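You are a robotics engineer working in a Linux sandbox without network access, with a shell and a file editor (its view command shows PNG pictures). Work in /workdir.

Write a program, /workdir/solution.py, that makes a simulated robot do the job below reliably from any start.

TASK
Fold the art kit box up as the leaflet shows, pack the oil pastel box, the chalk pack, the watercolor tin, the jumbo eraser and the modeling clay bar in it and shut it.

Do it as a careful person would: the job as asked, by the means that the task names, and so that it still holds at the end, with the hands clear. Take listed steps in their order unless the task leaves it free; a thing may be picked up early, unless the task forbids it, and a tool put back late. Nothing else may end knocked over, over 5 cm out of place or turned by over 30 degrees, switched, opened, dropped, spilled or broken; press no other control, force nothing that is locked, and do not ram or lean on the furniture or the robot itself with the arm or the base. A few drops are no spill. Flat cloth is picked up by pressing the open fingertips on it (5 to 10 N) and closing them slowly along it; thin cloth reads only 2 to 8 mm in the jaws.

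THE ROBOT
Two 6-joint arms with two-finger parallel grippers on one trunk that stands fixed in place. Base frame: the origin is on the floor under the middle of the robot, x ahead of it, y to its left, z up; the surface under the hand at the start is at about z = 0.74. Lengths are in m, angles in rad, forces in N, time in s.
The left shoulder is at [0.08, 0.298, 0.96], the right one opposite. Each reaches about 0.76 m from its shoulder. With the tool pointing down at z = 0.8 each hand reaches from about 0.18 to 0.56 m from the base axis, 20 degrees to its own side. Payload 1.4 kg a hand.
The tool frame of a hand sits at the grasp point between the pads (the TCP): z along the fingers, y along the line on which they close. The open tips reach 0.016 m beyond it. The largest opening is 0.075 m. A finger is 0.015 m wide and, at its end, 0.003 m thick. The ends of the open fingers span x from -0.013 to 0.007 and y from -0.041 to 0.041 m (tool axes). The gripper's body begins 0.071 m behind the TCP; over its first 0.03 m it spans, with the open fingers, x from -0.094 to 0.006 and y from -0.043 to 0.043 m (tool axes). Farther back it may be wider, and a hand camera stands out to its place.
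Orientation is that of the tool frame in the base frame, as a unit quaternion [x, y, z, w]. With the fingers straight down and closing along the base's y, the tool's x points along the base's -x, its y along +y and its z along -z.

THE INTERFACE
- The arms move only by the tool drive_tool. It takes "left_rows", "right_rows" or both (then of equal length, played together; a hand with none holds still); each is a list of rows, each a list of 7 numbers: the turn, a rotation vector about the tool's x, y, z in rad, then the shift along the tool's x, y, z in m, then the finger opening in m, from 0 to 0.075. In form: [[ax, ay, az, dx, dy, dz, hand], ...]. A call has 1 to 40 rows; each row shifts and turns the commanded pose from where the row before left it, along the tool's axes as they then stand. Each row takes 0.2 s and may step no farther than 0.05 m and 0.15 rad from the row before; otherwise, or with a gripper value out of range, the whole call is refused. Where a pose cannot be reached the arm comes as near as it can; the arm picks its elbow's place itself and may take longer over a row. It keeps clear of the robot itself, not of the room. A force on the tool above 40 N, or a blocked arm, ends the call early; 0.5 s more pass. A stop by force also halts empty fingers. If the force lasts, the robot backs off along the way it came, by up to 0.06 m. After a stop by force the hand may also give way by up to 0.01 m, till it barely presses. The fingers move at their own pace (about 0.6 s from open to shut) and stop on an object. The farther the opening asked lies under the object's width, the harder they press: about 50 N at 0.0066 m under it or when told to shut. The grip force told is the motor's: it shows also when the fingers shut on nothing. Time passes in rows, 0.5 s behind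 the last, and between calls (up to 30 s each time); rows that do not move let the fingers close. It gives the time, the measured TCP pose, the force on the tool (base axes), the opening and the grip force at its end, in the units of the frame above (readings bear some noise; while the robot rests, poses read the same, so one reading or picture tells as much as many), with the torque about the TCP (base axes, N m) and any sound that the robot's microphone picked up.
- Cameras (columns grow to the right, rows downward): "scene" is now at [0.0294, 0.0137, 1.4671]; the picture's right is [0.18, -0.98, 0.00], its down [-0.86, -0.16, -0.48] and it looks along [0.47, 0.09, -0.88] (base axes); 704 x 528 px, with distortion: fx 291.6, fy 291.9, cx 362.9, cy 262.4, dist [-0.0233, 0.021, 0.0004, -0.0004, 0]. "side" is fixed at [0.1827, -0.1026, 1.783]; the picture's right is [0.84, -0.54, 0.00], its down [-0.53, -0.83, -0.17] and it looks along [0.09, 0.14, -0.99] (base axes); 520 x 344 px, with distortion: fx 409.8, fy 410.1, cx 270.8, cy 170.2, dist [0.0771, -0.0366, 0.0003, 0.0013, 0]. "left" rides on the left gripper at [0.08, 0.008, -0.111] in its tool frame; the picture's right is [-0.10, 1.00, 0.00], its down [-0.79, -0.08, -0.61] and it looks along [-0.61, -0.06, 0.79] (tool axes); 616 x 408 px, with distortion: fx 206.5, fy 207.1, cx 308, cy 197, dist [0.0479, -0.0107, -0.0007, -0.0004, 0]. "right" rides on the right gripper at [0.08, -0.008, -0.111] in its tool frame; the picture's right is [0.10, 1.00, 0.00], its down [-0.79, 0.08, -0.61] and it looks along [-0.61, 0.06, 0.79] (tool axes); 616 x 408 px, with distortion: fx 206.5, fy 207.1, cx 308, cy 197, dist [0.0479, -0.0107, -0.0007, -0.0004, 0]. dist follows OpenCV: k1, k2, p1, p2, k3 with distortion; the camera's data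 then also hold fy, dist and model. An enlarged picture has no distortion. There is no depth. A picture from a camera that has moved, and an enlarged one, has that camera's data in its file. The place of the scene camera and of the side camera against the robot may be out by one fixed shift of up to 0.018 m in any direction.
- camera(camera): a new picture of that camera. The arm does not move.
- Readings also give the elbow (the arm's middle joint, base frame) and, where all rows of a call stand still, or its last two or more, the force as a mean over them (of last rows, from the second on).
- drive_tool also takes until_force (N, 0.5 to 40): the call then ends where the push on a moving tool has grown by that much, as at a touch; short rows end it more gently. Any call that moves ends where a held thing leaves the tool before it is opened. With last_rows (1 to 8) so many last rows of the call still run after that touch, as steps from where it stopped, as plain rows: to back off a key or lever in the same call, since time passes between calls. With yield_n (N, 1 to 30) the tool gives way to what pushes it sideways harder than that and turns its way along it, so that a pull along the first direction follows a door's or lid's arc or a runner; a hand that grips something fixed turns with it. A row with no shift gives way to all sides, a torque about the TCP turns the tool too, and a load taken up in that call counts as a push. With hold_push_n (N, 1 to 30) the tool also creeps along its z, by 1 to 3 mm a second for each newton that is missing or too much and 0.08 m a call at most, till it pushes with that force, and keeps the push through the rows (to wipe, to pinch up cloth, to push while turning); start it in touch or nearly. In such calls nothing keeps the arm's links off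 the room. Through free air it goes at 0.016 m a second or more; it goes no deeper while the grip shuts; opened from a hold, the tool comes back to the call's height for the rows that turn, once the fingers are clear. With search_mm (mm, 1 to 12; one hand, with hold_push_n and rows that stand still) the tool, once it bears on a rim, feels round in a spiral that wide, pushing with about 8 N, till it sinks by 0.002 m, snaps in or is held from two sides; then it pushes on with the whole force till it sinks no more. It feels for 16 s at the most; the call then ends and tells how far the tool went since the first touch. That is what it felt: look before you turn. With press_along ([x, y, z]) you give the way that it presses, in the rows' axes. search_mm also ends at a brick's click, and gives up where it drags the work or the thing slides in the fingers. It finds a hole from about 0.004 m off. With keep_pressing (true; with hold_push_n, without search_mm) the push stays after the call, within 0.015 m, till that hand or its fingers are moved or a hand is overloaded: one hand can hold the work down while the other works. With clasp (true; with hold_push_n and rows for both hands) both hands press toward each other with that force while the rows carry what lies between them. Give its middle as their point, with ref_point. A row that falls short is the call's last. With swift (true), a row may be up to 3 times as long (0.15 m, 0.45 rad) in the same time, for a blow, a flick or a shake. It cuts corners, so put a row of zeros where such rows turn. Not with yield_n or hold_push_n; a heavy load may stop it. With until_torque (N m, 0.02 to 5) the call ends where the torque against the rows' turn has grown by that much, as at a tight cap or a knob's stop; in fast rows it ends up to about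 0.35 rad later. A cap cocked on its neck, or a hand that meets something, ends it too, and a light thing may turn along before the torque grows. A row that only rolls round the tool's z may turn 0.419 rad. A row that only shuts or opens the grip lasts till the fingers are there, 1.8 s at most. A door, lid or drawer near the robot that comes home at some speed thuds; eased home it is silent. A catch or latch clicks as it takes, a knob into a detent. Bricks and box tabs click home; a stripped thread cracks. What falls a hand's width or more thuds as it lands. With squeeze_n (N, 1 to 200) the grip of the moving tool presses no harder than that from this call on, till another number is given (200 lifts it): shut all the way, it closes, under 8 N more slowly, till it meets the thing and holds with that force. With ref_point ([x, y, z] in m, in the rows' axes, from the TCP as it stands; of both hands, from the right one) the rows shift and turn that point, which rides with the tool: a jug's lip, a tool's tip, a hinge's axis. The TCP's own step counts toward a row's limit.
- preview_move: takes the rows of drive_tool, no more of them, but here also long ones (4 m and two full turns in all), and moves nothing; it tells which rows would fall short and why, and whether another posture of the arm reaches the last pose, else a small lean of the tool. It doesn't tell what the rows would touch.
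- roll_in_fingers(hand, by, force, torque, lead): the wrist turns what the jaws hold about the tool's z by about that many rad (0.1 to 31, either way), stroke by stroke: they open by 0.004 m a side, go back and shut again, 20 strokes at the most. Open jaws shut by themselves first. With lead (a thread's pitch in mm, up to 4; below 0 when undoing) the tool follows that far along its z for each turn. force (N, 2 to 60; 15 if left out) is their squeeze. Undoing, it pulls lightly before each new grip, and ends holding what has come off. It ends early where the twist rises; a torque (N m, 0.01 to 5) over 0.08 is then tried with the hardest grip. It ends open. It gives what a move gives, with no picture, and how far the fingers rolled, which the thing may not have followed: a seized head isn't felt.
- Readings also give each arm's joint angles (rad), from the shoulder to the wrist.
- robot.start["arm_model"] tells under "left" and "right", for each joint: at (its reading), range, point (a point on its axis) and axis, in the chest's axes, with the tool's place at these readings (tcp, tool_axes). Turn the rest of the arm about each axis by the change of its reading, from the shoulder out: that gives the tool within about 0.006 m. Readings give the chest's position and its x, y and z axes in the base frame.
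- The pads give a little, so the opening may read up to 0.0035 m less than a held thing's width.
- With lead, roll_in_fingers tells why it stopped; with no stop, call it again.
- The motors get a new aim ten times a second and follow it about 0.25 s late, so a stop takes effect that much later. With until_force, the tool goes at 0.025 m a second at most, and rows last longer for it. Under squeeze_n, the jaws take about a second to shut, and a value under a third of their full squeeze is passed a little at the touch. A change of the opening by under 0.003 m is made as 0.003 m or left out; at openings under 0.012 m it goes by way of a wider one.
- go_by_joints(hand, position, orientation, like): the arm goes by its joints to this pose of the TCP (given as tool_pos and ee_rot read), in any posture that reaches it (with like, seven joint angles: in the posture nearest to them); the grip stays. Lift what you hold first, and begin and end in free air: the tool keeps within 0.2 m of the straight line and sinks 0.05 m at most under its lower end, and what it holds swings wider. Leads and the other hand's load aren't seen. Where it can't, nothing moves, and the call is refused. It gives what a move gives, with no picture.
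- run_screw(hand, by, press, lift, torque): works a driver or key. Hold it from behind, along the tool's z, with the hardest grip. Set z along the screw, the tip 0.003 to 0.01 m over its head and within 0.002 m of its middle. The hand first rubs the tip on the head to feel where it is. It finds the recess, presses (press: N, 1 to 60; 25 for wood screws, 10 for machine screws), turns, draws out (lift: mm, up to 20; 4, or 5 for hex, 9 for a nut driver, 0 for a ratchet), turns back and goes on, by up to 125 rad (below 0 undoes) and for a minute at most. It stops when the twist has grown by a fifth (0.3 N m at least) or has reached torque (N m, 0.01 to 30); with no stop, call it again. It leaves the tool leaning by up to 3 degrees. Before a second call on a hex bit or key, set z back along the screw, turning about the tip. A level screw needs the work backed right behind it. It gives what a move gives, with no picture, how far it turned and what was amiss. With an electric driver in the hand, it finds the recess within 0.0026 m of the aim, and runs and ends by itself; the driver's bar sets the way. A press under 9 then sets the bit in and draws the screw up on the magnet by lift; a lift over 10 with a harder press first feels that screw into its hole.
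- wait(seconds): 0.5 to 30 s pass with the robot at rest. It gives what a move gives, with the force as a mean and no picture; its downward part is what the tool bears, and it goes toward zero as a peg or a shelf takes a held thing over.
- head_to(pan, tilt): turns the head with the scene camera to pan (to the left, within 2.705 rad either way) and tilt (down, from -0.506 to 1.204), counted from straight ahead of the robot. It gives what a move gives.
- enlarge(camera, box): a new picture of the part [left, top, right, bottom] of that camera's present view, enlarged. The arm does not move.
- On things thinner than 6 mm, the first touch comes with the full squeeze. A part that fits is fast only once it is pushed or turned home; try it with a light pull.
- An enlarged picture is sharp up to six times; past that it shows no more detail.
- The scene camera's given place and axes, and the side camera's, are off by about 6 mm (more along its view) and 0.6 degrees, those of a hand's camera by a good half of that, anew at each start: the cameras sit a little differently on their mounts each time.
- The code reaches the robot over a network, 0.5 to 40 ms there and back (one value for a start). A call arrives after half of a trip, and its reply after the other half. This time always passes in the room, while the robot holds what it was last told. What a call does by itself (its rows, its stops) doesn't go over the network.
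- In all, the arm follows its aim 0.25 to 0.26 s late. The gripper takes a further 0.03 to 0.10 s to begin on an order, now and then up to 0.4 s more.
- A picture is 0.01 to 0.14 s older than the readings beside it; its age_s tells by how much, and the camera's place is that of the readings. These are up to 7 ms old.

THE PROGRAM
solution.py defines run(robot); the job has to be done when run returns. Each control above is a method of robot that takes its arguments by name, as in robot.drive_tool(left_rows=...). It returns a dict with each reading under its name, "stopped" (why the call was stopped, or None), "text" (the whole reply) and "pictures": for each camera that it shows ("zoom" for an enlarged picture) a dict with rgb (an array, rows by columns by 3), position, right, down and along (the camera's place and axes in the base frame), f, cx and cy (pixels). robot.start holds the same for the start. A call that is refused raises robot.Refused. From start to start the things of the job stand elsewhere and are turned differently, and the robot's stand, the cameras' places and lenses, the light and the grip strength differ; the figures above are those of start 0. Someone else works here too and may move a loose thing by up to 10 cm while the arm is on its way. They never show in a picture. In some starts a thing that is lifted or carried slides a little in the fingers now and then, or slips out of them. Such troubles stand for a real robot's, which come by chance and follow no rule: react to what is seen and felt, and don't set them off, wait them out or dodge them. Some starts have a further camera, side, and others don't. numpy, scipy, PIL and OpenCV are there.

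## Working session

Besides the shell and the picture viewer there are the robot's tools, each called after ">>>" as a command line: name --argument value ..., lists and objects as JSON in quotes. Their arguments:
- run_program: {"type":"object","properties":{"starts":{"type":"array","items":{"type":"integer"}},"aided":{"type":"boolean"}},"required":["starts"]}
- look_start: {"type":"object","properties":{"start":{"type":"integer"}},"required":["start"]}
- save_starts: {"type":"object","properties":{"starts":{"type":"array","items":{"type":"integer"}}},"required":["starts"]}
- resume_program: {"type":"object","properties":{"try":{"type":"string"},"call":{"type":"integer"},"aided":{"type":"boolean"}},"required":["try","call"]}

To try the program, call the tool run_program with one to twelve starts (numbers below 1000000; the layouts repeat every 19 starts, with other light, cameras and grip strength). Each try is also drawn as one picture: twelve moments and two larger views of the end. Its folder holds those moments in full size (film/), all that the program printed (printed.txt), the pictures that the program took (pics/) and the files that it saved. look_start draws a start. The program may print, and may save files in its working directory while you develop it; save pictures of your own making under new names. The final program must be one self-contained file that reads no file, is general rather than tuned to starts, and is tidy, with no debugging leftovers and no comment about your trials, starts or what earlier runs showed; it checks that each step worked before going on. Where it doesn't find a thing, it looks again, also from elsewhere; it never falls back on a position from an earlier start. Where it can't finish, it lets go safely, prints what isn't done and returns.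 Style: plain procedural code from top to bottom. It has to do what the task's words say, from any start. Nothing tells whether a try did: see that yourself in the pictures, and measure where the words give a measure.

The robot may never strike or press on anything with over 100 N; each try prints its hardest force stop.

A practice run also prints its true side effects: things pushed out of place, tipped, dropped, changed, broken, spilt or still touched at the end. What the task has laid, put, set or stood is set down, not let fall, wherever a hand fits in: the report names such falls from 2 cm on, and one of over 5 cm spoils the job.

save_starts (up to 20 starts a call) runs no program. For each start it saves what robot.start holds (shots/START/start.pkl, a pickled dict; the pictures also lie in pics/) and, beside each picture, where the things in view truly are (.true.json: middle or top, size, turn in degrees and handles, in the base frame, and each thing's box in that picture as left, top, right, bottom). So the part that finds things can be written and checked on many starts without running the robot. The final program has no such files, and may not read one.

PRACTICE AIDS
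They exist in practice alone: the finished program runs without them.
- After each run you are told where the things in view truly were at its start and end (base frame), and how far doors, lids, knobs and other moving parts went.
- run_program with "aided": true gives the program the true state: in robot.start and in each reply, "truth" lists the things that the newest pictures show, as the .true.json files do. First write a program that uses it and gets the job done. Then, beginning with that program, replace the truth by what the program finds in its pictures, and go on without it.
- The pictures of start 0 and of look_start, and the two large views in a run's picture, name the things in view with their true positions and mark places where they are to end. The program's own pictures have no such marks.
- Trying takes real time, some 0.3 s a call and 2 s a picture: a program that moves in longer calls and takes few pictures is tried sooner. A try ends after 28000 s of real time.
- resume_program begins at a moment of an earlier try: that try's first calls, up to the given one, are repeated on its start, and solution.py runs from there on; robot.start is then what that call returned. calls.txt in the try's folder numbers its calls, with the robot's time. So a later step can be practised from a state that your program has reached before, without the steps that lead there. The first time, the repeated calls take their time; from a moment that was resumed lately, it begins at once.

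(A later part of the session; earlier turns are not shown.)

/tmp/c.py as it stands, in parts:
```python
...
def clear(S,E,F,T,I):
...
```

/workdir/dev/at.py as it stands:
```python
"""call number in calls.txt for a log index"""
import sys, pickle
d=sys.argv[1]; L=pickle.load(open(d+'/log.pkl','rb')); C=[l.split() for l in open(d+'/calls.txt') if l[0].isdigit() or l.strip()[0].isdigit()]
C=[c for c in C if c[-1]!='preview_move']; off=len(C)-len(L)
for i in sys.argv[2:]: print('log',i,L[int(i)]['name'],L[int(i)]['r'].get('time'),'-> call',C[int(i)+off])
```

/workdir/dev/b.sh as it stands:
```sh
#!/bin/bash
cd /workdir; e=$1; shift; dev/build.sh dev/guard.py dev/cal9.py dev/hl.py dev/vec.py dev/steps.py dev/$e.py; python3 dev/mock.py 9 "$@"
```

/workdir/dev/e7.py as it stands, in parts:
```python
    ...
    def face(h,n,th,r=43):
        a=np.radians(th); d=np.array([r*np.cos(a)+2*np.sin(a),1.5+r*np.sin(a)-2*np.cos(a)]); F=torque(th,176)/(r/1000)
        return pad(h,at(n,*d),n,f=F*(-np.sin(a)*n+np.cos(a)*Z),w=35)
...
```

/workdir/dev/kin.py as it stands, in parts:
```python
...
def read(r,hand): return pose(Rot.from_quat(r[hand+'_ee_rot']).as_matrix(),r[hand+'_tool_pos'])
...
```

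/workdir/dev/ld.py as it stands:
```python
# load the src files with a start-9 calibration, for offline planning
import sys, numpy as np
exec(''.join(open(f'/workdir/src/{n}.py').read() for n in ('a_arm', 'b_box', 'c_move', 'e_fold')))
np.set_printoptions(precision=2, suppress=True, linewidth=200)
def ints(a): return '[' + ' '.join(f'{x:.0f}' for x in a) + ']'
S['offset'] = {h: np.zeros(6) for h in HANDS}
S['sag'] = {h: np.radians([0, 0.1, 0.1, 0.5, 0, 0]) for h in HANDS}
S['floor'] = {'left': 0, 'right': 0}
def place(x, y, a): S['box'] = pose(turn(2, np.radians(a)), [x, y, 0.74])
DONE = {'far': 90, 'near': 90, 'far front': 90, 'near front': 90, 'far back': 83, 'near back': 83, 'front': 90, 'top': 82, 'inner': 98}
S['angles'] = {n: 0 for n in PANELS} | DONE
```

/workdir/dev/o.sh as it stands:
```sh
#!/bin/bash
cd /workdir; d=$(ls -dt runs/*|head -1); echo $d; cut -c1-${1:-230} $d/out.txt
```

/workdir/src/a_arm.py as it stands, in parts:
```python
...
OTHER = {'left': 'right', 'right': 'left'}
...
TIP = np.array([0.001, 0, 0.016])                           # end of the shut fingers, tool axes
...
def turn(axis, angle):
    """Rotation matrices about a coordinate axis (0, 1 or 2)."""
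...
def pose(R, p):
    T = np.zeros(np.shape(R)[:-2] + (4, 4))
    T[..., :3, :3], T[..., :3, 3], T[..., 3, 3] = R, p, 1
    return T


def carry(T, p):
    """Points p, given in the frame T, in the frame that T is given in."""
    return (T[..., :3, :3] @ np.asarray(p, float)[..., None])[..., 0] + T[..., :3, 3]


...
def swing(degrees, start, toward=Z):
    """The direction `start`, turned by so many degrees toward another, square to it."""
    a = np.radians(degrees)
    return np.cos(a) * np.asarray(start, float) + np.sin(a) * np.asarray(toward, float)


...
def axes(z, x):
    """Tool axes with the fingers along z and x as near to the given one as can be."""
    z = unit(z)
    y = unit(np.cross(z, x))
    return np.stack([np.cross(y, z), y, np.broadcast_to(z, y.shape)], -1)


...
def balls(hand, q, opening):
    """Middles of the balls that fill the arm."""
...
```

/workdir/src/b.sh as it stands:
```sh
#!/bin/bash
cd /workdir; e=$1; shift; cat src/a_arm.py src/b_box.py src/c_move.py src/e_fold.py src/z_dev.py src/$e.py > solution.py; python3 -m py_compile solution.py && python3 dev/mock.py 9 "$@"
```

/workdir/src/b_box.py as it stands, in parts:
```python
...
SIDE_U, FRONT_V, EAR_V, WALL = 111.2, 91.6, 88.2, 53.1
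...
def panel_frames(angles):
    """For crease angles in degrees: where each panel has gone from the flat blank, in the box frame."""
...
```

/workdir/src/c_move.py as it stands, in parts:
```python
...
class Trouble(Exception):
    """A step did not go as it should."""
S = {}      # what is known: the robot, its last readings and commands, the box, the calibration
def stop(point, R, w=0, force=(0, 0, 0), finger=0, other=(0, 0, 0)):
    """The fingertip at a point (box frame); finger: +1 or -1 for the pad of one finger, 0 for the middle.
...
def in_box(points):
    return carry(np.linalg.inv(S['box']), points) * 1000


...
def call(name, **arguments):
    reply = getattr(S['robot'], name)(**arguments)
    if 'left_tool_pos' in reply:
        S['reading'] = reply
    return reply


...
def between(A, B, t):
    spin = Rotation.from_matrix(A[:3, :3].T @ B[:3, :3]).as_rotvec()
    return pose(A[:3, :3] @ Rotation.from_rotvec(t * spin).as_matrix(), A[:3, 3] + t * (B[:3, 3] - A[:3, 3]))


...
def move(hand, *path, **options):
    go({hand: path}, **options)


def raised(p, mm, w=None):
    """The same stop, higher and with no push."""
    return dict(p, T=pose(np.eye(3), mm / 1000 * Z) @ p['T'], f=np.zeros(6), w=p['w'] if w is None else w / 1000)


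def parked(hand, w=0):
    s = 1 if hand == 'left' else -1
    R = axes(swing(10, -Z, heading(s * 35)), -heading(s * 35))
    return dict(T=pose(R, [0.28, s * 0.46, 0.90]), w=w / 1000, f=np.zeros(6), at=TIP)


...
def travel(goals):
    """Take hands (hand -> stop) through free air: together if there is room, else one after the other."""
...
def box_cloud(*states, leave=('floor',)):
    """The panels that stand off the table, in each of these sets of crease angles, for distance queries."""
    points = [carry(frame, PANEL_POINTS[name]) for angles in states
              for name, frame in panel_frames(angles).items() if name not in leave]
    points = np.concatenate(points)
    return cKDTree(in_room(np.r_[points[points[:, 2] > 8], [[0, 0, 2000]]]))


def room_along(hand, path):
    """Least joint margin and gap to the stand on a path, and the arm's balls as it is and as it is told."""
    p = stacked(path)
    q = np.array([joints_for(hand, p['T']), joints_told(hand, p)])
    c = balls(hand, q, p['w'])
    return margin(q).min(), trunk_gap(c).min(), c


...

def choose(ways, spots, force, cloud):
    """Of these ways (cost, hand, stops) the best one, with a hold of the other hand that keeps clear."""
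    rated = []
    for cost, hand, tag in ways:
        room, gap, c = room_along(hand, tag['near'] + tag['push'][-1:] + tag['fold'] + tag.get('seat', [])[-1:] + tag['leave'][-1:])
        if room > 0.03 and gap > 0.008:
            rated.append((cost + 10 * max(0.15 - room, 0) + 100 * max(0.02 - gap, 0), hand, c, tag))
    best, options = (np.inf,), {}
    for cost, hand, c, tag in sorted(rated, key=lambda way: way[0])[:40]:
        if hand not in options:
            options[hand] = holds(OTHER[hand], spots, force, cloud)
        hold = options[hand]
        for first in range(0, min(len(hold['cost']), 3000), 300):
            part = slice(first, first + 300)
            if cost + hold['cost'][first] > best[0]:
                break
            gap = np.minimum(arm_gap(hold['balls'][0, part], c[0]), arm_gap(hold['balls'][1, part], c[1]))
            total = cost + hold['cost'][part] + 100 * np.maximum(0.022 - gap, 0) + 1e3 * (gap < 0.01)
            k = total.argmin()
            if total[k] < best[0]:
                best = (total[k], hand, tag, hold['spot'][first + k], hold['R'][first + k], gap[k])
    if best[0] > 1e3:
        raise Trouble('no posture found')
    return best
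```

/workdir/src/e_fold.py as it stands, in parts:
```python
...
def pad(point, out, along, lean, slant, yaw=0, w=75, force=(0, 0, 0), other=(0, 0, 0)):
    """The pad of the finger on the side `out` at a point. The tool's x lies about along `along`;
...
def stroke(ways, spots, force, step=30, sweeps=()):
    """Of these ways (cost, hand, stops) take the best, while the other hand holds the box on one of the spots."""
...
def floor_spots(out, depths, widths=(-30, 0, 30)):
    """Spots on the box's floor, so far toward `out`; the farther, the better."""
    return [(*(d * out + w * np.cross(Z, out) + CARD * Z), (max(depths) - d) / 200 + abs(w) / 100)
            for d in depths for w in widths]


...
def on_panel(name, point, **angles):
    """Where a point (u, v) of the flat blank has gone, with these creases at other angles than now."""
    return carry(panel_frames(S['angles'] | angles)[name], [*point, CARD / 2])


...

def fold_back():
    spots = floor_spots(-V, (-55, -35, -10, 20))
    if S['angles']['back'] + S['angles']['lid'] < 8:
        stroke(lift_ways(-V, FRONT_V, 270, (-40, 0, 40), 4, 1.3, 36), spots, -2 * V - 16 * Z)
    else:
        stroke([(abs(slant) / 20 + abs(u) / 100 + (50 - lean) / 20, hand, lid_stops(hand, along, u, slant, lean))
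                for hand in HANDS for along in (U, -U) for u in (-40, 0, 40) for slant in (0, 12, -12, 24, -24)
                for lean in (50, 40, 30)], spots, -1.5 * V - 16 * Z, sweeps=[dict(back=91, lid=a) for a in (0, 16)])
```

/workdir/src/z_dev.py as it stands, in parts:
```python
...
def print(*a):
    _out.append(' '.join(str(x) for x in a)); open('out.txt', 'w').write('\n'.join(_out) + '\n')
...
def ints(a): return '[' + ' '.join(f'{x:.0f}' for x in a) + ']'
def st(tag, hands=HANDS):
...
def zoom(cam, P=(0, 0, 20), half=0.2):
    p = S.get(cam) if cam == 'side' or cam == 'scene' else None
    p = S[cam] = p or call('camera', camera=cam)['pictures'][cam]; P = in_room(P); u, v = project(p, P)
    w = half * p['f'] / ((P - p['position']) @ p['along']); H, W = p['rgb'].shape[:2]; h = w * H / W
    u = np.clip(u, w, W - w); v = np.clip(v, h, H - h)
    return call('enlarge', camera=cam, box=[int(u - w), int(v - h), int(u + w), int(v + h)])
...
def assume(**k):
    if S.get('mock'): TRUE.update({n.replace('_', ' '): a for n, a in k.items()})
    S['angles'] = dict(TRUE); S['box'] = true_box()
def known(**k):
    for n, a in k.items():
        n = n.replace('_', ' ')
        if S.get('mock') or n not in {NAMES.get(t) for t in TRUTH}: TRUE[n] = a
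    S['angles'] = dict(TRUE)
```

View /workdir/runs/077_start9/film.png

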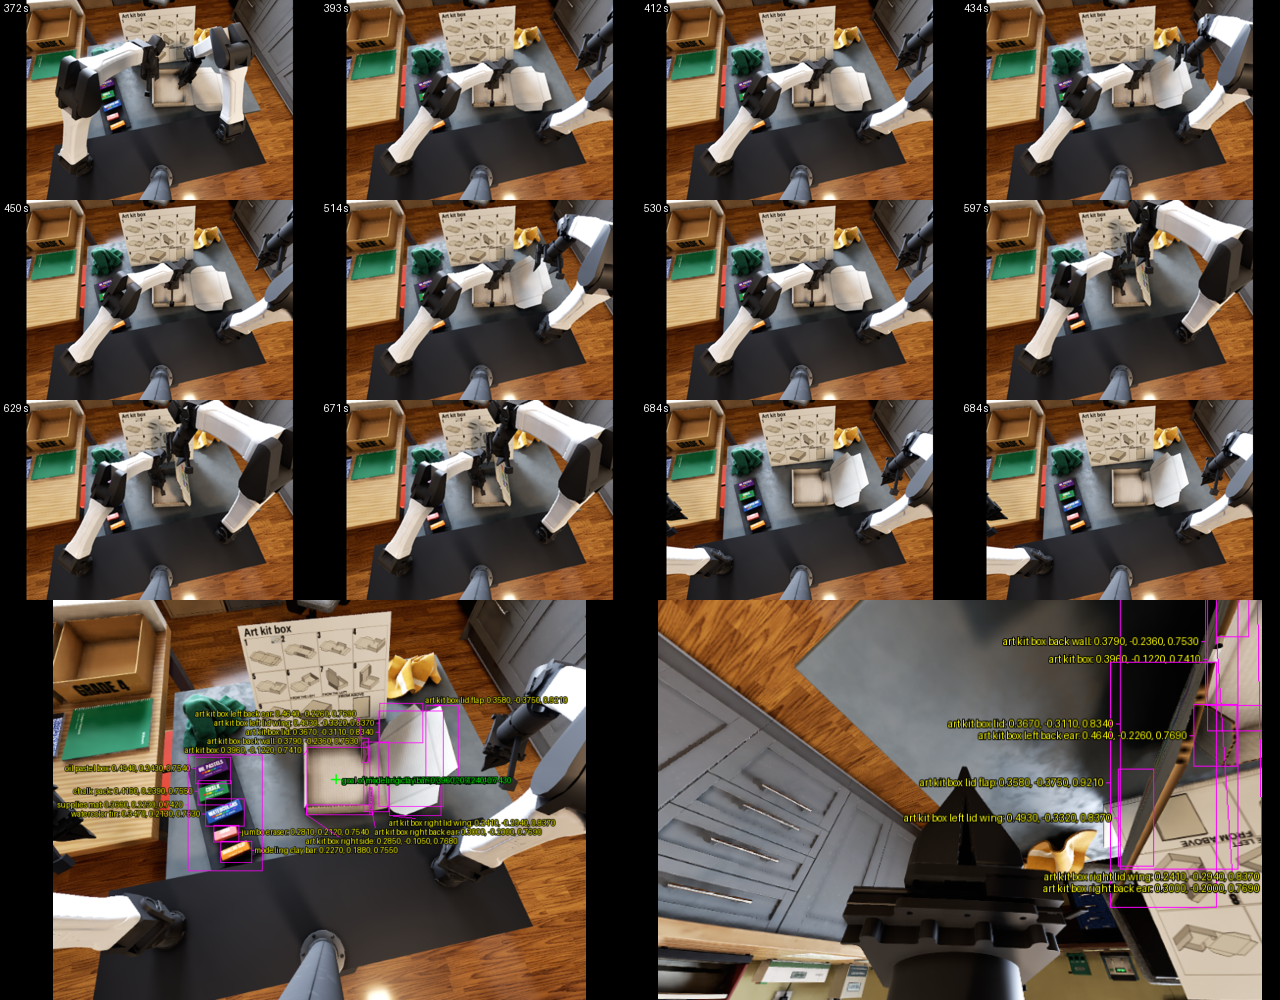

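```bash
cd /workdir
cat >> src/e_fold.py <<'E'


def lid_axes(**angles):
    """The direction from the lid's hinge to its flap, and the normal of its inner face."""
    frame = panel_frames(S['angles'] | angles)['lid']
    return -frame[:3, 1], frame[:3, 2]


def wing_bend_stops(side, tilt, facing, first, last):
    """The jaws take a wing by its top corner and turn it about its crease."""
    out, (up, inward) = U if side == 'far' else -U, lid_axes()
    root = on_panel('lid', (107 * out[0], -276 + tilt / 4))

    def at(tool, wing, w, back=0):
        along = swing(tool, out, inward)
        R = axes(-swing(tilt, up, along), facing * swing(tilt, along, -up))
        return stop(root + (27 - tilt / 15) * swing(wing, out, inward) - back * R[:, 2], R, w)

    now = S['angles'][side + ' wing']
    first = max(first, now)
    return dict(near=[at(first, now, 50, 50)], push=[at(first, now, 50), at(first, now, 50)],
                fold=[at(first, (first + now) / 2, 20)] + [at(first, first, 0)] * 3
                + [at(a, a, 0) for a in np.linspace(first, last, 9)[1:]] + [at(last, last, 0)] * 10,
                leave=[at(a, a, 0) for a in np.linspace(last, 70, 4)] + [at(70, 70, 36)] * 2 + [at(70, 70, 36, 55)])


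def wing_press_stops(side, tilt, facing):
    """One finger goes behind the lid; the other pushes the wing over and presses it flat against the lid."""
    out, (up, inward) = U if side == 'far' else -U, lid_axes()
    root = on_panel('lid', (107 * out[0], -279 + tilt / 4))
    R = axes(-swing(tilt, up, out), facing * swing(tilt, out, -up))

    def at(beyond, over, w, push=0, lift=0):
        return stop(root + (beyond + 6) * out + over * inward + lift * up, R, w, -push * out, np.sign(R[:, 1] @ inward))

    return dict(near=[at(38, 30, 52, lift=45)], push=[at(38, 30, 52), at(20, 30, 52)],
                fold=[at(0, 32, 46, 2.8), at(-14, 30, 36, 5.5), at(-24, 24, 26, 5), at(-28, 12, 12, 2)] + [at(-28, 5, 0)] * 15,
                leave=[at(-26, 25, 30), at(-10, 48, 60), at(10, 55, 70), at(25, 55, 70, lift=45)])


def flap_stops(along, u, slant, lean):
    """The jaws take the flap and turn it about its crease, while the lid leans back by a further `lean`."""
    def at(flap, w, back=0):
        give = lean * min(flap / 60, 1) / 2
        angles = dict(back=S['angles']['back'] - give, lid=S['angles']['lid'] - give, flap=flap)
        frame = panel_frames(S['angles'] | angles)['flap']
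        R = axes(swing(slant, frame[:3, 1], -along), swing(slant, along, frame[:3, 1]))
        return stop(on_panel('flap', (u, -338), **angles) - back * R[:, 2], R, w)

    return dict(near=[at(0, 60, 50)], push=[at(0, 60), at(0, 60)],
                fold=[at(0, 0)] * 4 + [at(a, 0) for a in np.linspace(0, 85, 7)[1:]],
                leave=[at(60, 0), at(40, 0), at(40, 40), at(40, 40), at(40, 40, 50)])


def wing_ways(side):
    if S['angles'][side + ' wing'] < 55:
        return [(first / 60 + (130 - last) / 20, hand, wing_bend_stops(side, tilt, facing, first, last))
                for hand in HANDS for tilt, facing in ((0, -1), (15, -1), (30, -1), (45, 1), (60, 1))
                for first in (0, 20, 40) for last in (130, 120)]
    return [(0, hand, wing_press_stops(side, tilt, facing))
            for hand in HANDS for tilt, facing in ((0, -1), (15, -1), (30, -1), (35, 1), (45, 1), (60, 1))]


def flap_ways():
    return [(abs(slant) / 20 + abs(u) / 80 + lean / 40, hand, flap_stops(along, u, slant, lean))
            for hand in HANDS for along in (U, -U) for u in (-50, 0, 50) for slant in (0, 20, -20) for lean in (0, 20)]
E
cat > /tmp/t2.py <<'E'
exec(open('/workdir/dev/ld.py').read())
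import time
B,L=map(float,sys.argv[1:3])
def rate(ways, spots, force):
    try:
        r=choose(ways,spots,force,box_cloud(S['angles'])); t=r[2]; z=S['box'][:3,:3].T@t['push'][-1]['T'][:3,2]
        return f"{r[0]:4.1f}{r[1][0]}{np.degrees(np.arcsin(abs(z[0]))):3.0f} g{r[5]*1000:3.0f}"
    except Trouble as e:
        n=sum(1 for c,h,t in ways if (lambda r:r[0]>0.03 and r[1]>0.008)(room_along(h,t['near']+t['push']+t['fold']+t['leave'][-1:])))
        return f"   -- n{n:<3d}  "
for x in (0.35,0.41):
  for y in (-0.16,-0.08):
    for a in (-45,-25,-5,15):
        place(x,y,a); out=[]
        spots=floor_spots(-V,(-30,10,50),(-50,0,50))
        for side in ('near','far'):
            for w in (0,70):
                S['angles'].update(back=B,lid=L); S['angles'][side+' wing']=w
                out.append(rate(wing_ways(side),spots,-16*Z))
            S['angles'][side+' wing']=0
        out.append(rate(flap_ways(),spots,-12*Z))
        print(x,y,f'{a:4d}',' | '.join(out),flush=True)
E
export OMP_NUM_THREADS=1 OPENBLAS_NUM_THREADS=1; (time timeout 500 python3 /tmp/t2.py 26 27 > /tmp/a.txt) 2>&1 | grep real & timeout 500 python3 /tmp/t2.py 48 30 > /tmp/b.txt; wait; cat /tmp/a.txt; echo; cat /tmp/b.txt
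```

```text
real	0m36.985s
0.35 -0.16  -45    -- n0     |    -- n0     |  0.9r 15 g 30 |  0.9r  0 g 87 |  2.8r 20 g 24
0.35 -0.16  -25    -- n0     |    -- n0     |    -- n0     |  1.0r  0 g111 |  1.8r 20 g 26
0.35 -0.16   -5    -- n0     |    -- n0     |    -- n0     |    -- n0     |  1.8r 20 g 28
0.35 -0.16   15  1.4r 42 g 46 |  1.0r 35 g167 |    -- n0     |    -- n0     |    -- n0    
0.35 -0.08  -45    -- n0     |    -- n0     |  0.5r  0 g 85 |  0.5r  0 g 98 |  2.9r  0 g 38
0.35 -0.08  -25    -- n0     |    -- n0     |  1.1r  0 g 42 |  0.6r  0 g 51 |  0.9r  0 g 36
0.35 -0.08   -5    -- n0     |    -- n0     |    -- n0     |    -- n0     |  1.6r 20 g 24
0.35 -0.08   15  1.3r 42 g 28 |  0.7r 35 g 99 |    -- n0     |    -- n0     |  2.2r 20 g 27
0.41 -0.16  -45    -- n0     |    -- n0     |  1.3r 15 g 72 |  1.3r  0 g129 |  1.3r  0 g 82
0.41 -0.16  -25    -- n0     |    -- n0     |    -- n0     |  1.9r  0 g172 |  1.9r 20 g 49
0.41 -0.16   -5  1.8r 42 g 90 |  1.3r 35 g179 |    -- n0     |    -- n0     |  1.9r 20 g 26
0.41 -0.16   15  2.1r 42 g 42 |  1.2r 35 g162 |    -- n0     |    -- n0     |    -- n0    
0.41 -0.08  -45    -- n0     |    -- n0     |  0.7r  0 g 75 |  0.7r  0 g 93 |  1.0r  0 g 28
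0.41 -0.08  -25    -- n0     |    -- n0     |  1.3r  0 g 95 |  0.8r  0 g112 |  1.0r  0 g 61
0.41 -0.08   -5    -- n0     |  0.8r 35 g 92 |    -- n0     |    -- n0     |  1.6r 20 g 35
0.41 -0.08   15  1.7r 42 g 43 |  0.9r 35 g127 |    -- n0     |    -- n0     |  3.5r 20 g 49

0.35 -0.16  -45  0.9r  0 g 40 |  0.9r  0 g106 |  0.9r  0 g 56 |  0.9r  0 g 88 |    -- n0    
0.35 -0.16  -25  2.0r 11 g 38 |    -- n0     |  1.0r  0 g 37 |  1.0r  0 g 56 |  2.5r 20 g 27
0.35 -0.16   -5  2.5r 23 g 27 |  1.0r 35 g 98 |    -- n0     |    -- n0     |  2.3r 20 g 49
0.35 -0.16   15    -- n0     |  1.0r 35 g117 |    -- n0     |    -- n0     |  2.3r 20 g 29
0.35 -0.08  -45  0.6r  0 g 31 |  0.4l 45 g 23 |  0.6r  0 g 24 |  0.5r  0 g 27 |    -- n0    
0.35 -0.08  -25  0.6r  0 g 30 |  0.6r  0 g 71 |  0.6r  0 g 23 |  0.6r  0 g 31 |    -- n0    
0.35 -0.08   -5  1.1r 14 g 22 |  0.7r 35 g 85 |    -- n0     |    -- n0     |  2.3r 20 g 26
0.35 -0.08   15    -- n2     |  0.7r 35 g 68 |    -- n0     |    -- n0     |  2.2r 20 g 23
0.41 -0.16  -45  1.3r  0 g 28 |  1.3r  0 g 39 |  1.3r  0 g 22 |  1.3r  0 g 78 |    -- n0    
0.41 -0.16  -25  1.7r 14 g 39 |  1.3r 35 g105 |  2.5r  0 g 49 |    -- n0     |  2.4r 20 g 23
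0.41 -0.16   -5  2.4r 23 g 30 |  1.3r 35 g126 |    -- n0     |    -- n0     |  2.4r 20 g 29
0.41 -0.16   15  3.0r 45 g 40 |  1.2r 35 g100 |    -- n0     |    -- n0     |  2.5r 20 g 52
0.41 -0.08  -45  0.7r  0 g 27 |  0.3l 45 g 24 |  0.7r  0 g 38 |  0.7r  0 g 27 |    -- n0    
0.41 -0.08  -25  0.8r  0 g 28 |  0.8r 15 g 70 |  1.0r  0 g 27 |  1.5r  0 g 46 |    -- n0    
0.41 -0.08   -5  1.5r 11 g 23 |  0.9r 35 g 35 |    -- n0     |    -- n0     |  2.2r 20 g 29
0.41 -0.08   15    -- n1     |  0.9r 35 g 74 |    -- n0     |    -- n0     |  2.2r 20 g 25
```

```bash
cd /workdir && python3 - <<'E'
s=open('src/c_move.py').read()
a=s.index('def choose(')
s=s[:a]+'''def reachable(ways):
    """Those of the ways (cost, hand, stops by stage) that the arm can go, the best first, with the arm's balls."""
    rated = []
    for cost, hand, stops in ways:
        room, gap, c = room_along(hand, [p for stage in stops.values() for p in stage])
        if room > 0.03 and gap > 0.008:
            rated.append((cost + 10 * max(0.15 - room, 0) + 100 * max(0.02 - gap, 0), hand, stops, c))
    if not rated:
        raise Trouble('no posture found')
    return sorted(rated, key=lambda way: way[0])


def choose(ways, spots, force, cloud):
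    """Of these ways the best one, with a hold of the other hand that keeps clear."""
    best, options = (np.inf,), {}
    for cost, hand, tag, c in reachable(ways)[:40]:
'''+s[s.index("        if hand not in options:"):]
open('src/c_move.py','w').write(s)
s=open('src/e_fold.py').read()
s=s.replace('''def fold_back():''','''def behind_lid(u, back, lid, along_lid, off=0):
    """A point behind the lid's outer face, so far from its hinge."""
    return on_panel('lid', (u, -144.8 - along_lid), back=back, lid=lid) - (1.5 + off) * swing(back + lid + 90, -V)


def back_stops(hand, along, u, slant, lean):
    """The shut fingers push the lid upright, go down behind it and press the back wall home."""
    def at(point, leaning=lean, push=0):
        return pad(point + S['floor'][hand] * Z, -V, along, leaning, slant, 0, 0, push * V)

    now = S['angles']['back'], S['angles']['lid']
    return dict(near=[at(behind_lid(u, *now, 240, 30))], push=[at(behind_lid(u, *now, 195, 30)), at(behind_lid(u, *now, 190, 10))],
                fold=[at(behind_lid(u, b, a, d), push=0.6) for b, a, d in ((38, 37, 190), (48, 48, 185), (52, 44, 140), (54, 42, 95))]
                + [at(np.array([u, v, z]), a, f) for v, z, a, f in ((-132, 80, 33, 1), (-135, 30, 25, 1), (-115, 33, 35, 3),
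                                                                  (-100, 38, lean, 5.5))] + [at(np.array([u, -93, 40]), push=8.5)] * 25,
                leave=[at(np.array([u, v, z]), push=f) for v, z, f in ((-110, 36, 4), (-150, 36, 0), (-200, 60, 0), (-240, 130, 0))])


def carry_box(x, y, degrees):
    """Take the box by a side wall and slide it to this place."""
    goal = pose(turn(2, np.radians(degrees)), [x, y, S['box'][2, 3]])
    shifts = [between(S['box'], goal, t) @ np.linalg.inv(S['box']) for t in np.linspace(0, 1, 6)]

    def stops(hand, side, along, v, slant):
        grip = stop([side * SIDE_U, v, 30 + S['floor'][hand]], axes(swing(slant, -Z, -along), swing(slant, along, -Z)))
        way = [dict(grip, T=shift @ grip['T']) for shift in shifts]
        return dict(near=[raised(grip, 45, 40)], take=[raised(grip, 0, 40)] + [grip] * 4, slide=way,
                    leave=[raised(way[-1], 0, 30)] * 3 + [raised(way[-1], 45, 30)])

    _, hand, way, _ = reachable([(abs(slant - 10) / 20 + abs(v) / 40, hand, stops(hand, side, along, v, slant))
                                 for hand in HANDS for side in (1, -1) for along in (V, -V) for v in (-20, 0, 20)
                                 for slant in (-10, 0, 10, 20, 30)])[0]
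    print('plan carry', hand, ints(in_box(carry(way['near'][0]['T'], TIP))))
    travel({hand: way['near'][0], OTHER[hand]: parked(OTHER[hand])})
    move(hand, *way['take']); st('take')
    move(hand, *way['slide'], *way['leave'], step=15); st('left')
    S['box'] = goal


def fold_back():''')
s=s.replace('''    else:
        stroke([(abs(slant) / 20 + abs(u) / 100 + (50 - lean) / 20, hand, lid_stops''','''    elif S['angles']['back'] > 15:
        stroke([(abs(slant) / 20 + abs(u) / 60 + abs(45 - lean) / 10, hand, back_stops(hand, along, u, slant, lean))
                for hand in HANDS for along in (U, -U) for u in (-30, 0, 30) for slant in (0, 12, -12, 24, -24)
                for lean in (45, 38)], spots, -3 * V - 20 * Z, sweeps=[dict(back=91, lid=a) for a in (0, 22)])
    else:
        stroke([(abs(slant) / 20 + abs(u) / 100 + (50 - lean) / 20, hand, lid_stops''')
s=s.replace("for lean in (0, 20)]","for lean in (0, 20, 35)]")
s+='''

def fold_wing(side):
    out = U if side == 'far' else -U
    stroke(wing_ways(side), floor_spots(-V, (-10, 20, 50), (-50, 0, 50)), 2 * out * (S['angles'][side + ' wing'] >= 55) - 20 * Z, 20)


def fold_flap():
    stroke(flap_ways(), floor_spots(-V, (-50, -20, 10), (-50, 0, 50)), -12 * Z, 20)
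'''
open('src/e_fold.py','w').write(s)
E
cat >> src/z_dev.py <<'E'
def peek(show=False, **k):
    S['angles'].update({n.replace('_', ' '): a for n, a in k.items()})
    travel({h: raised(parked(h), 120) for h in HANDS}); call('camera', camera='side'); call('camera', camera='scene'); st('set')
    if show: zoom('scene', (0, -60, 90), 0.25)
    if S.get('mock'): S['mockbox'] = S['box']
    assume(**k)
E
cat > src/x5.py <<'E'
def main():
    known(far=90, near=90, near_front=90, near_back=83, far_front=90, far_back=82, front=90, top=82, inner=98, back=26, lid=27)
    carry_box(0.39, -0.10, -35); peek()
    S['parts'] = 4
    fold_back(); peek(True, back=50, lid=28)
    S['parts'] = 2
    fold_wing('far'); peek(True, far_wing=68)
    fold_wing('near'); peek(True, near_wing=68)
E
python3 dev/at.py runs/077_start9 74 76; src/b.sh x5 runs/077_start9 76 2>&1 | tail -20
```

```text
log 74 camera None -> call ['398', '677.6', 's', 'camera']
log 76 camera None -> call ['401', '683.6', 's', 'camera']
plan carry left [-111 -0 75]
plan 2.45 right [30 -309 194] [[-1.0, -0.0, 0.0], [0.0, 0.62, -0.79]] [ 0. 10.  3.] [[-0.2, 0.83, -0.52], [-0.0, -0.53, -0.85]] 0.056
plan 1.15 right [134 -163 219] [[-1.0, -0.0, 0.0], [0.0, 0.21, -0.98]] [  0. -20.   3.] [[0.18, 0.95, -0.27], [-0.0, -0.28, -0.96]] 0.024
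plan 1.2 right [-134 -163 219] [[1.0, 0.0, 0.0], [0.0, 0.21, -0.98]] [  0. -20.   3.] [[-0.49, -0.86, -0.12], [0.12, 0.07, -0.99]] 0.026
mock ok 48 calls 132 s
```

>>> resume_program --try "runs/077_start9" --call 401 --aided true

```text
start 9: the program ran to its end; ended at 814 s after 79 calls; force stops 0; side effects: none; picture: runs/078_start9/film.png
truly, at the start (base frame, m): art kit box middle [0.394, -0.123, 0.741], turned 172.0 degrees; oil pastel box middle [0.494, 0.243, 0.754], turned -76.0 degrees; art kit box inside top [0.394, -0.125, 0.743], turned 172.0 degrees; chalk pack middle [0.416, 0.239, 0.755], turned -80.0 degrees; watercolor tin middle [0.347, 0.213, 0.753], turned -76.0 degrees; jumbo eraser middle [0.281, 0.212, 0.754], turned -80.0 degrees; modeling clay bar middle [0.227, 0.188, 0.755], turned -76.0 degrees; art kit box right side middle [0.257, -0.105, 0.741], turned to 0.0 degrees (shut 90.0, open 0.0); art kit box right front ear middle [0.273, 0.012, 0.741], turned to -0.0 degrees (shut 90.0, open 0.0); art kit box front wall middle [0.41, -0.006, 0.741], turned to -0.0 degrees (shut 90.0, open 0.0); art kit box wall top middle [0.414, 0.024, 0.741], turned to -0.0 degrees (shut 90.0, open 0.0); supplies mat middle [0.366, 0.223, 0.742], turned -78.0 degrees; art kit box right back ear middle [0.242, -0.221, 0.741], turned to 0.0 degrees (shut 90.0, open 0.0); art kit box inner wall middle [0.418, 0.053, 0.741], turned to -0.0 degrees (shut 90.0, open 0.0); art kit box back wall middle [0.378, -0.24, 0.741], turned to -0.0 degrees (shut 90.0, open 0.0); art kit box left front ear middle [0.546, -0.025, 0.741], turned to -0.0 degrees (shut 90.0, open 0.0)
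truly, at the end (base frame, m): art kit box middle [0.397, -0.099, 0.741], turned 150.0 degrees; oil pastel box middle [0.494, 0.243, 0.754], turned -76.0 degrees; art kit box inside top [0.396, -0.1, 0.743], turned 150.0 degrees; chalk pack middle [0.416, 0.239, 0.755], turned -80.0 degrees; watercolor tin middle [0.347, 0.213, 0.753], turned -76.0 degrees; jumbo eraser middle [0.281, 0.212, 0.754], turned -80.0 degrees; modeling clay bar middle [0.227, 0.188, 0.755], turned -76.0 degrees; art kit box lid flap middle [0.294, -0.276, 0.958], turned to -1.3 degrees (shut 90.0, open 0.0); art kit box left lid wing middle [0.422, -0.283, 0.868], turned to 70.9 degrees (shut 90.0, open 0.0); art kit box lid middle [0.315, -0.24, 0.857], turned to 26.2 degrees (shut 90.0, open 0.0); art kit box right lid wing middle [0.225, -0.168, 0.868], turned to 69.8 degrees (shut 90.0, open 0.0); supplies mat middle [0.366, 0.223, 0.742], turned -78.0 degrees; art kit box back wall middle [0.341, -0.195, 0.759], turned to 41.8 degrees (shut 90.0, open 0.0); art kit box left back ear middle [0.423, -0.219, 0.769], turned to 85.2 degrees (shut 90.0, open 0.0); art kit box right back ear middle [0.28, -0.135, 0.769], turned to 85.2 degrees (shut 90.0, open 0.0)
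truly, parts that move: art kit box right side turns from 90 (shut) to 0 (open) degrees: 0 at the start, 0 to 90.3 on the way, 88.8 at the end; art kit box right front ear turns from 90 (shut) to 0 (open) degrees: -0 at the start, -0 to -0 on the way, -0 at the end; art kit box front wall turns from 90 (shut) to 0 (open) degrees: -0 at the start, -0 to 89.5 on the way, 89.5 at the end; art kit box wall top turns from 90 (shut) to 0 (open) degrees: -0 at the start, -0 to 82 on the way, 82 at the end; art kit box right back ear turns from 90 (shut) to 0 (open) degrees: 0 at the start, 0 to 90.2 on the way, 85.2 at the end; art kit box inner wall turns from 90 (shut) to 0 (open) degrees: -0 at the start, -0 to 97.5 on the way, 97.1 at the end; art kit box back wall turns from 90 (shut) to 0 (open) degrees: -0 at the start, -2.2 to 90.5 on the way, 41.8 at the end; art kit box left front ear turns from 90 (shut) to 0 (open) degrees: -0 at the start, -0 to -0 on the way, -0 at the end
```

```bash
cd /workdir && dev/o.sh; cat dev/zooms.sh; dev/zooms.sh 3 3 520
```

```text
runs/078_start9
plan carry left [-111 -0 75]
6 take |l [-116 2 27] e[-5 2 -3] F[-0 0 2] w2 |r [-62 -350 142] e[-1 3 -2] F[-0 -0 3] w0 |box [-4 -1 2] -9 0 far=90 near=89 far_front=90 near_front=90 far_back=82 near_back=83 front=90 top=82 inner=97 back=25 lid=27 flap=1
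7 left |l [-108 73 74] e[1 3 -1] F[-0 -0 0] w30 |r [-62 -350 141] e[-1 3 -3] F[-0 -0 3] w0 |box [-2 23 1] -30 0 
10 set |box [6 5 1] -30 0 
plan 1.59 right [30 -312 190] [[-1.0, 0.0, 0.0], [0.0, 0.71, -0.71]] [ 0. 10.  3.] [[-0.2, 0.83, -0.52], [-0.0, -0.53, -0.85]] 0.063
13 push |l [-2 3 7] e[-2 -7 4] F[0 -2 -19] w0 |r [29 -265 163] e[-1 1 0] F[0 -1 1] w0 |box [0 0 1] -30 0 far=89
14 fold |l [-2 3 6] e[-2 -7 3] F[0 -2 -20] w0 |r [30 -91 36] e[0 2 -0] F[0 7 2] w0 |box [0 0 1] -30 0 far_back=90 near_back=90 back=90 lid=31
15 fold |l [-2 3 6] e[-2 -7 3] F[-0 -2 -19] w0 |r [30 -91 36] e[0 2 -0] F[0 7 2] w0 |box [0 0 1] -30 0 
16 fold |l [-2 3 6] e[-2 -7 3] F[-0 -2 -19] w0 |r [30 -91 36] e[0 2 -0] F[0 7 2] w0 |box [0 0 1] -30 0 
17 fold |l [-2 3 7] e[-2 -7 4] F[-0 -2 -19] w0 |r [30 -91 36] e[0 2 -0] F[0 7 2] w0 |box [0 0 1] -30 0 
19 off |l [-5 6 11] e[-5 -4 -2] F[0 1 0] w0 |r [30 -240 129] e[0 -0 2] F[0 1 -1] w0 |box [0 0 1] -30 0 near_back=85 back=41 lid=28 flap=0
22 set |box [0 0 1] -30 0 far_back=85
plan 1.24 right [134 -199 205] [[-1.0, -0.0, -0.0], [-0.0, 0.37, -0.93]] [ 0. 10.  3.] [[-0.91, -0.32, -0.27], [0.24, 0.14, -0.96]] 0.06
27 push |l [-2 5 6] e[-2 -5 3] F[0 1 -21] w0 |r [133 -178 157] e[-1 2 -1] F[0 -1 1] w50 |box [0 0 1] -30 0 
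28 fold |l [-2 5 6] e[-2 -5 3] F[0 1 -21] w0 |r [98 -156 167] e[2 2 -1] F[-0 -0 -0] w2 |box [0 0 1] -30 0 far_wing=113
29 fold |l [-2 5 6] e[-2 -5 3] F[0 1 -21] w0 |r [91 -159 165] e[2 2 -0] F[-0 -0 0] w2 |box [0 0 1] -30 0 far_wing=129 flap=-10
31 off |l [-4 9 9] e[-4 -1 -4] F[0 0 0] w0 |box [-1 -1 1] -30 0 far_wing=71 flap=-1
34 set |box [-1 -1 1] -30 0 
plan 1.46 right [-134 -198 205] [[1.0, -0.0, 0.0], [-0.0, 0.36, -0.93]] [ 0. 10.  3.] [[-0.76, 0.6, -0.26], [0.14, -0.24, -0.96]] 0.089
39 push |l [-1 5 5] e[-1 -5 2] F[0 0 -20] w0 |r [-134 -178 157] e[0 2 -1] F[-0 -0 0] w50 |box [0 -0 1] -30 0 
40 fold |l [-1 5 6] e[-1 -5 3] F[0 0 -21] w0 |r [-94 -155 167] e[2 2 0] F[-0 0 -0] w2 |box [0 -0 1] -30 0 back=39 lid=29 near_wing=111
41 fold |l [-2 5 6] e[-2 -5 3] F[0 1 -21] w0 |r [-86 -158 166] e[3 2 1] F[-1 0 -1] w2 |box [0 -0 1] -30 0 back=40 lid=28 near_wing=127
43 off |l [-7 8 6] e[-7 -2 -7] F[0 0 2] w0 |box [0 -0 1] -30 0 back=42 near_wing=70
46 set |box [0 -0 1] -30 0 lid=26
box 0.397 -0.099 -30 far=89 near=89 far_front=90 near_front=90 far_back=85 near_back=85 front=90 top=82 inner=97 back=42 lid=26 far_wing=71 near_wing=70 flap=-1
#!/bin/bash
cd /workdir; d=$(ls -dt runs/*|head -1); python3 - <<EOT
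import sys, glob; sys.path.insert(0,'dev'); from viz import *
z=sorted(glob.glob('$d/pics/*_zoom.png'))[-${1:-4}:]; montage(z,'/tmp/m.png',cols=${2:-2},w=${3:-620}); print(z)
EOT
['runs/078_start9/pics/499_zoom.png', 'runs/078_start9/pics/518_zoom.png', 'runs/078_start9/pics/539_zoom.png']
```

View /tmp/m.png

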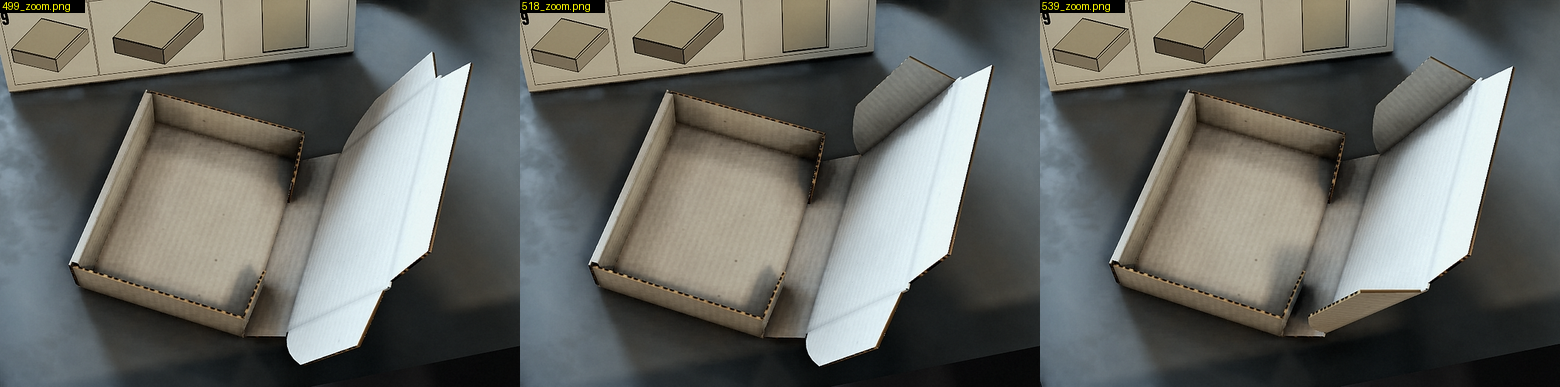

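```bash
cd /workdir && cat > src/x5.py <<'E'
def main():
    known(far=90, near=90, near_front=90, near_back=85, far_front=90, far_back=85, front=90, top=82, inner=98, back=42, lid=26, far_wing=71, near_wing=70)
    S['parts'] = 5
    fold_wing('far'); peek(True, far_wing=95)
    fold_wing('near'); peek(True, near_wing=95)
    S['parts'] = 2
    fold_flap(); peek(True, flap=45)
E
python3 dev/at.py runs/078_start9 47; src/b.sh x5 runs/078_start9 47 2>&1 | tail -20
```

```text
log 47 enlarge None -> call ['480', '813.9', 's', 'enlarge']
plan 0.97 right [151 -195 205] [[-1.0, 0.0, 0.0], [-0.0, 0.37, -0.93]] [  0. -50.   3.] [[-0.14, 0.96, -0.26], [0.14, -0.24, -0.96]] 0.048
plan 2.03 right [-151 -193 201] [[0.97, -0.1, 0.24], [0.26, 0.36, -0.9]] [-50. -50.   3.] [[-0.93, 0.34, -0.14], [0.12, -0.07, -0.99]] 0.048
plan 1.46 right [0 -222 263] [[-1.0, 0.0, 0.0], [-0.0, 0.37, -0.93]] [  0. -10.   3.] [[-0.48, 0.83, -0.28], [0.14, -0.24, -0.96]] 0.077
mock ok 45 calls 94 s
```

>>> resume_program --try "runs/078_start9" --call 480 --aided true

```text
start 9: the program ran to its end; ended at 917 s after 79 calls; force stops 0; side effects: none; picture: runs/079_start9/film.png
truly, at the start (base frame, m): art kit box middle [0.394, -0.123, 0.741], turned 172.0 degrees; oil pastel box middle [0.494, 0.243, 0.754], turned -76.0 degrees; art kit box inside top [0.394, -0.125, 0.743], turned 172.0 degrees; chalk pack middle [0.416, 0.239, 0.755], turned -80.0 degrees; watercolor tin middle [0.347, 0.213, 0.753], turned -76.0 degrees; jumbo eraser middle [0.281, 0.212, 0.754], turned -80.0 degrees; modeling clay bar middle [0.227, 0.188, 0.755], turned -76.0 degrees; art kit box right side middle [0.257, -0.105, 0.741], turned to 0.0 degrees (shut 90.0, open 0.0);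 art kit box right front ear middle [0.273, 0.012, 0.741], turned to -0.0 degrees (shut 90.0, open 0.0); art kit box front wall middle [0.41, -0.006, 0.741], turned to -0.0 degrees (shut 90.0, open 0.0); art kit box wall top middle [0.414, 0.024, 0.741], turned to -0.0 degrees (shut 90.0, open 0.0); supplies mat middle [0.366, 0.223, 0.742], turned -78.0 degrees; art kit box right back ear middle [0.242, -0.221, 0.741], turned to 0.0 degrees (shut 90.0, open 0.0); art kit box inner wall middle [0.418, 0.053, 0.741], turned to -0.0 degrees (shut 90.0, open 0.0); art kit box back wall middle [0.378, -0.24, 0.741], turned to -0.0 degrees (shut 90.0, open 0.0); art kit box left front ear middle [0.546, -0.025, 0.741], turned to -0.0 degrees (shut 90.0, open 0.0)
truly, at the end (base frame, m): art kit box middle [0.397, -0.099, 0.741], turned 150.0 degrees; oil pastel box middle [0.494, 0.243, 0.754], turned -76.0 degrees; art kit box inside top [0.396, -0.101, 0.743], turned 150.0 degrees; chalk pack middle [0.416, 0.239, 0.755], turned -80.0 degrees; watercolor tin middle [0.347, 0.213, 0.753], turned -76.0 degrees; jumbo eraser middle [0.281, 0.212, 0.754], turned -80.0 degrees; modeling clay bar middle [0.227, 0.188, 0.755], turned -76.0 degrees; art kit box lid flap middle [0.258, -0.341, 0.889], turned to 37.8 degrees (shut 90.0, open 0.0); art kit box left lid wing middle [0.387, -0.322, 0.829], turned to 100.3 degrees (shut 90.0, open 0.0); art kit box lid middle [0.293, -0.28, 0.812], turned to 25.3 degrees (shut 90.0, open 0.0); art kit box right lid wing middle [0.208, -0.219, 0.829], turned to 100.0 degrees (shut 90.0, open 0.0); supplies mat middle [0.366, 0.223, 0.742], turned -78.0 degrees; art kit box left back ear middle [0.423, -0.221, 0.769], turned to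 81.8 degrees (shut 90.0, open 0.0); art kit box back wall middle [0.338, -0.201, 0.748], turned to 15.1 degrees (shut 90.0, open 0.0); art kit box right back ear middle [0.279, -0.137, 0.769], turned to 83.1 degrees (shut 90.0, open 0.0)
truly, parts that move: art kit box right side turns from 90 (shut) to 0 (open) degrees: 0 at the start, 0 to 89.4 on the way, 88.8 at the end; art kit box right front ear turns from 90 (shut) to 0 (open) degrees: -0 at the start, -0 to -0 on the way, -0 at the end; art kit box front wall turns from 90 (shut) to 0 (open) degrees: -0 at the start, -0 to 89.5 on the way, 89.5 at the end; art kit box wall top turns from 90 (shut) to 0 (open) degrees: -0 at the start, -0 to 82.1 on the way, 82.1 at the end; art kit box right back ear turns from 90 (shut) to 0 (open) degrees: 0 at the start, 0 to 90.2 on the way, 83.1 at the end; art kit box inner wall turns from 90 (shut) to 0 (open) degrees: -0 at the start, -0 to 97.2 on the way, 97.1 at the end; art kit box back wall turns from 90 (shut) to 0 (open) degrees: -0 at the start, -0 to 90.5 on the way, 15.1 at the end; art kit box left front ear turns from 90 (shut) to 0 (open) degrees: -0 at the start, -0 to -0 on the way, -0 at the end
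```

```bash
cd /workdir && dev/o.sh; dev/zooms.sh 3 3 420
```

```text
runs/079_start9
plan 0.97 right [151 -195 205] [[-1.0, -0.0, 0.0], [-0.0, 0.37, -0.93]] [  0. -50.   3.] [[-0.14, 0.96, -0.26], [0.14, -0.24, -0.96]] 0.048
6 push |l [-1 -56 7] e[-1 -6 4] F[2 1 -21] w0 |r [132 -153 170] e[-1 0 -2] F[0 -1 1] w52 |box [0 -0 1] -30 0 far=89 near=89 far_front=90 near_front=90 far_back=85 near_back=85 front=90 top=82 inner=97 back=42 lid=26 far_wing=71 ne
   ! 7 ['stopped in row 5 (right hand): the held thing left the tool; the commanded pose is now the measured one']
8 fold |l [-2 -56 6] e[-2 -6 3] F[2 1 -20] w0 |r [97 -170 165] e[12 1 -1] F[-4 -0 2] w12 |box [0 -0 1] -30 0 far_wing=152
9 fold |l [-2 -56 7] e[-2 -6 4] F[2 1 -20] w0 |r [97 -178 163] e[12 -1 -0] F[-2 0 1] w4 |box [0 -0 1] -30 0 far_wing=172
10 fold |l [-2 -56 7] e[-2 -6 4] F[2 1 -20] w0 |r [97 -178 163] e[12 -1 -0] F[-2 0 1] w4 |box [0 -0 1] -30 0 back=43
11 fold |l [-2 -56 7] e[-2 -6 4] F[2 1 -20] w0 |r [97 -178 163] e[12 -1 -0] F[-2 0 0] w4 |box [0 -0 1] -30 0 lid=25
12 fold |l [-2 -56 7] e[-2 -6 4] F[2 1 -20] w0 |r [97 -178 163] e[12 -1 -0] F[-2 0 0] w4 |box [0 -0 1] -30 0 
14 off |l [-7 -51 8] e[-7 -1 -5] F[0 0 1] w0 |box [0 -0 1] -30 0 far_wing=100
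17 set |box [0 -0 1] -30 0 
plan 2.0 right [-151 -193 202] [[0.97, -0.1, 0.24], [0.26, 0.36, -0.9]] [-50. -50.   3.] [[-0.93, 0.34, -0.14], [0.12, -0.07, -0.99]] 0.048
23 push |l [-57 -55 5] e[-7 -5 2] F[-2 1 -20] w0 |r [-137 -152 174] e[-4 -0 4] F[5 6 -9] w52 |box [0 -0 1] -30 0 
24 fold |l [-56 -55 6] e[-6 -5 3] F[-2 1 -21] w0 |r [-93 -165 170] e[-8 4 7] F[8 4 -7] w13 |box [0 -0 1] -30 0 back=39 lid=34 near_wing=145
25 fold |l [-56 -55 6] e[-6 -5 3] F[-2 1 -20] w0 |r [-93 -183 159] e[-8 -8 -1] F[6 4 -6] w4 |box [0 -0 1] -30 0 far_back=84 near_back=84 back=35 lid=36 near_wing=172
26 fold |l [-56 -55 6] e[-6 -5 3] F[-2 1 -20] w0 |r [-93 -183 159] e[-8 -8 -1] F[6 4 -7] w4 |box [0 -0 1] -30 0 
27 fold |l [-57 -55 6] e[-7 -5 3] F[-2 1 -20] w0 |r [-93 -183 159] e[-8 -8 -1] F[6 4 -7] w4 |box [0 -0 1] -30 0 
28 fold |l [-57 -55 6] e[-7 -5 3] F[-2 1 -20] w0 |r [-93 -183 159] e[-8 -8 -1] F[6 4 -7] w4 |box [0 -0 1] -30 0 
30 off |l [-57 -51 7] e[-7 -1 -6] F[0 1 2] w0 |box [0 -0 1] -30 0 near_wing=100
34 set |box [0 -0 1] -30 0 lid=28
plan 1.46 right [0 -240 252] [[-1.0, -0.0, 0.0], [-0.0, 0.43, -0.9]] [  0. -10.   3.] [[-0.48, 0.83, -0.28], [0.14, -0.24, -0.96]] 0.097
38 push |l [-7 -15 5] e[-7 -5 2] F[1 0 -13] w0 |box [0 -0 1] -30 0 
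39 fold |l [-7 -15 5] e[-7 -5 2] F[1 0 -13] w0 |box [0 -0 1] -30 0 back=32 flap=10
40 fold |l [-7 -15 5] e[-7 -5 2] F[1 0 -13] w0 |r [-3 -280 122] e[-3 5 -0] F[1 -1 -0] w2 |box [0 -0 1] -30 0 near_back=83 back=6 lid=27 flap=79
42 off |l [-7 -14 7] e[-7 -4 -6] F[0 1 2] w0 |box [0 -0 1] -30 0 far_back=82 back=15 flap=38
45 set |box [0 -0 1] -30 0 lid=25
box 0.397 -0.099 -30 far=89 near=89 far_front=90 near_front=90 far_back=82 near_back=83 front=90 top=82 inner=97 back=15 lid=25 far_wing=100 near_wing=100 flap=38
['runs/079_start9/pics/575_zoom.png', 'runs/079_start9/pics/604_zoom.png', 'runs/079_start9/pics/623_zoom.png']
```

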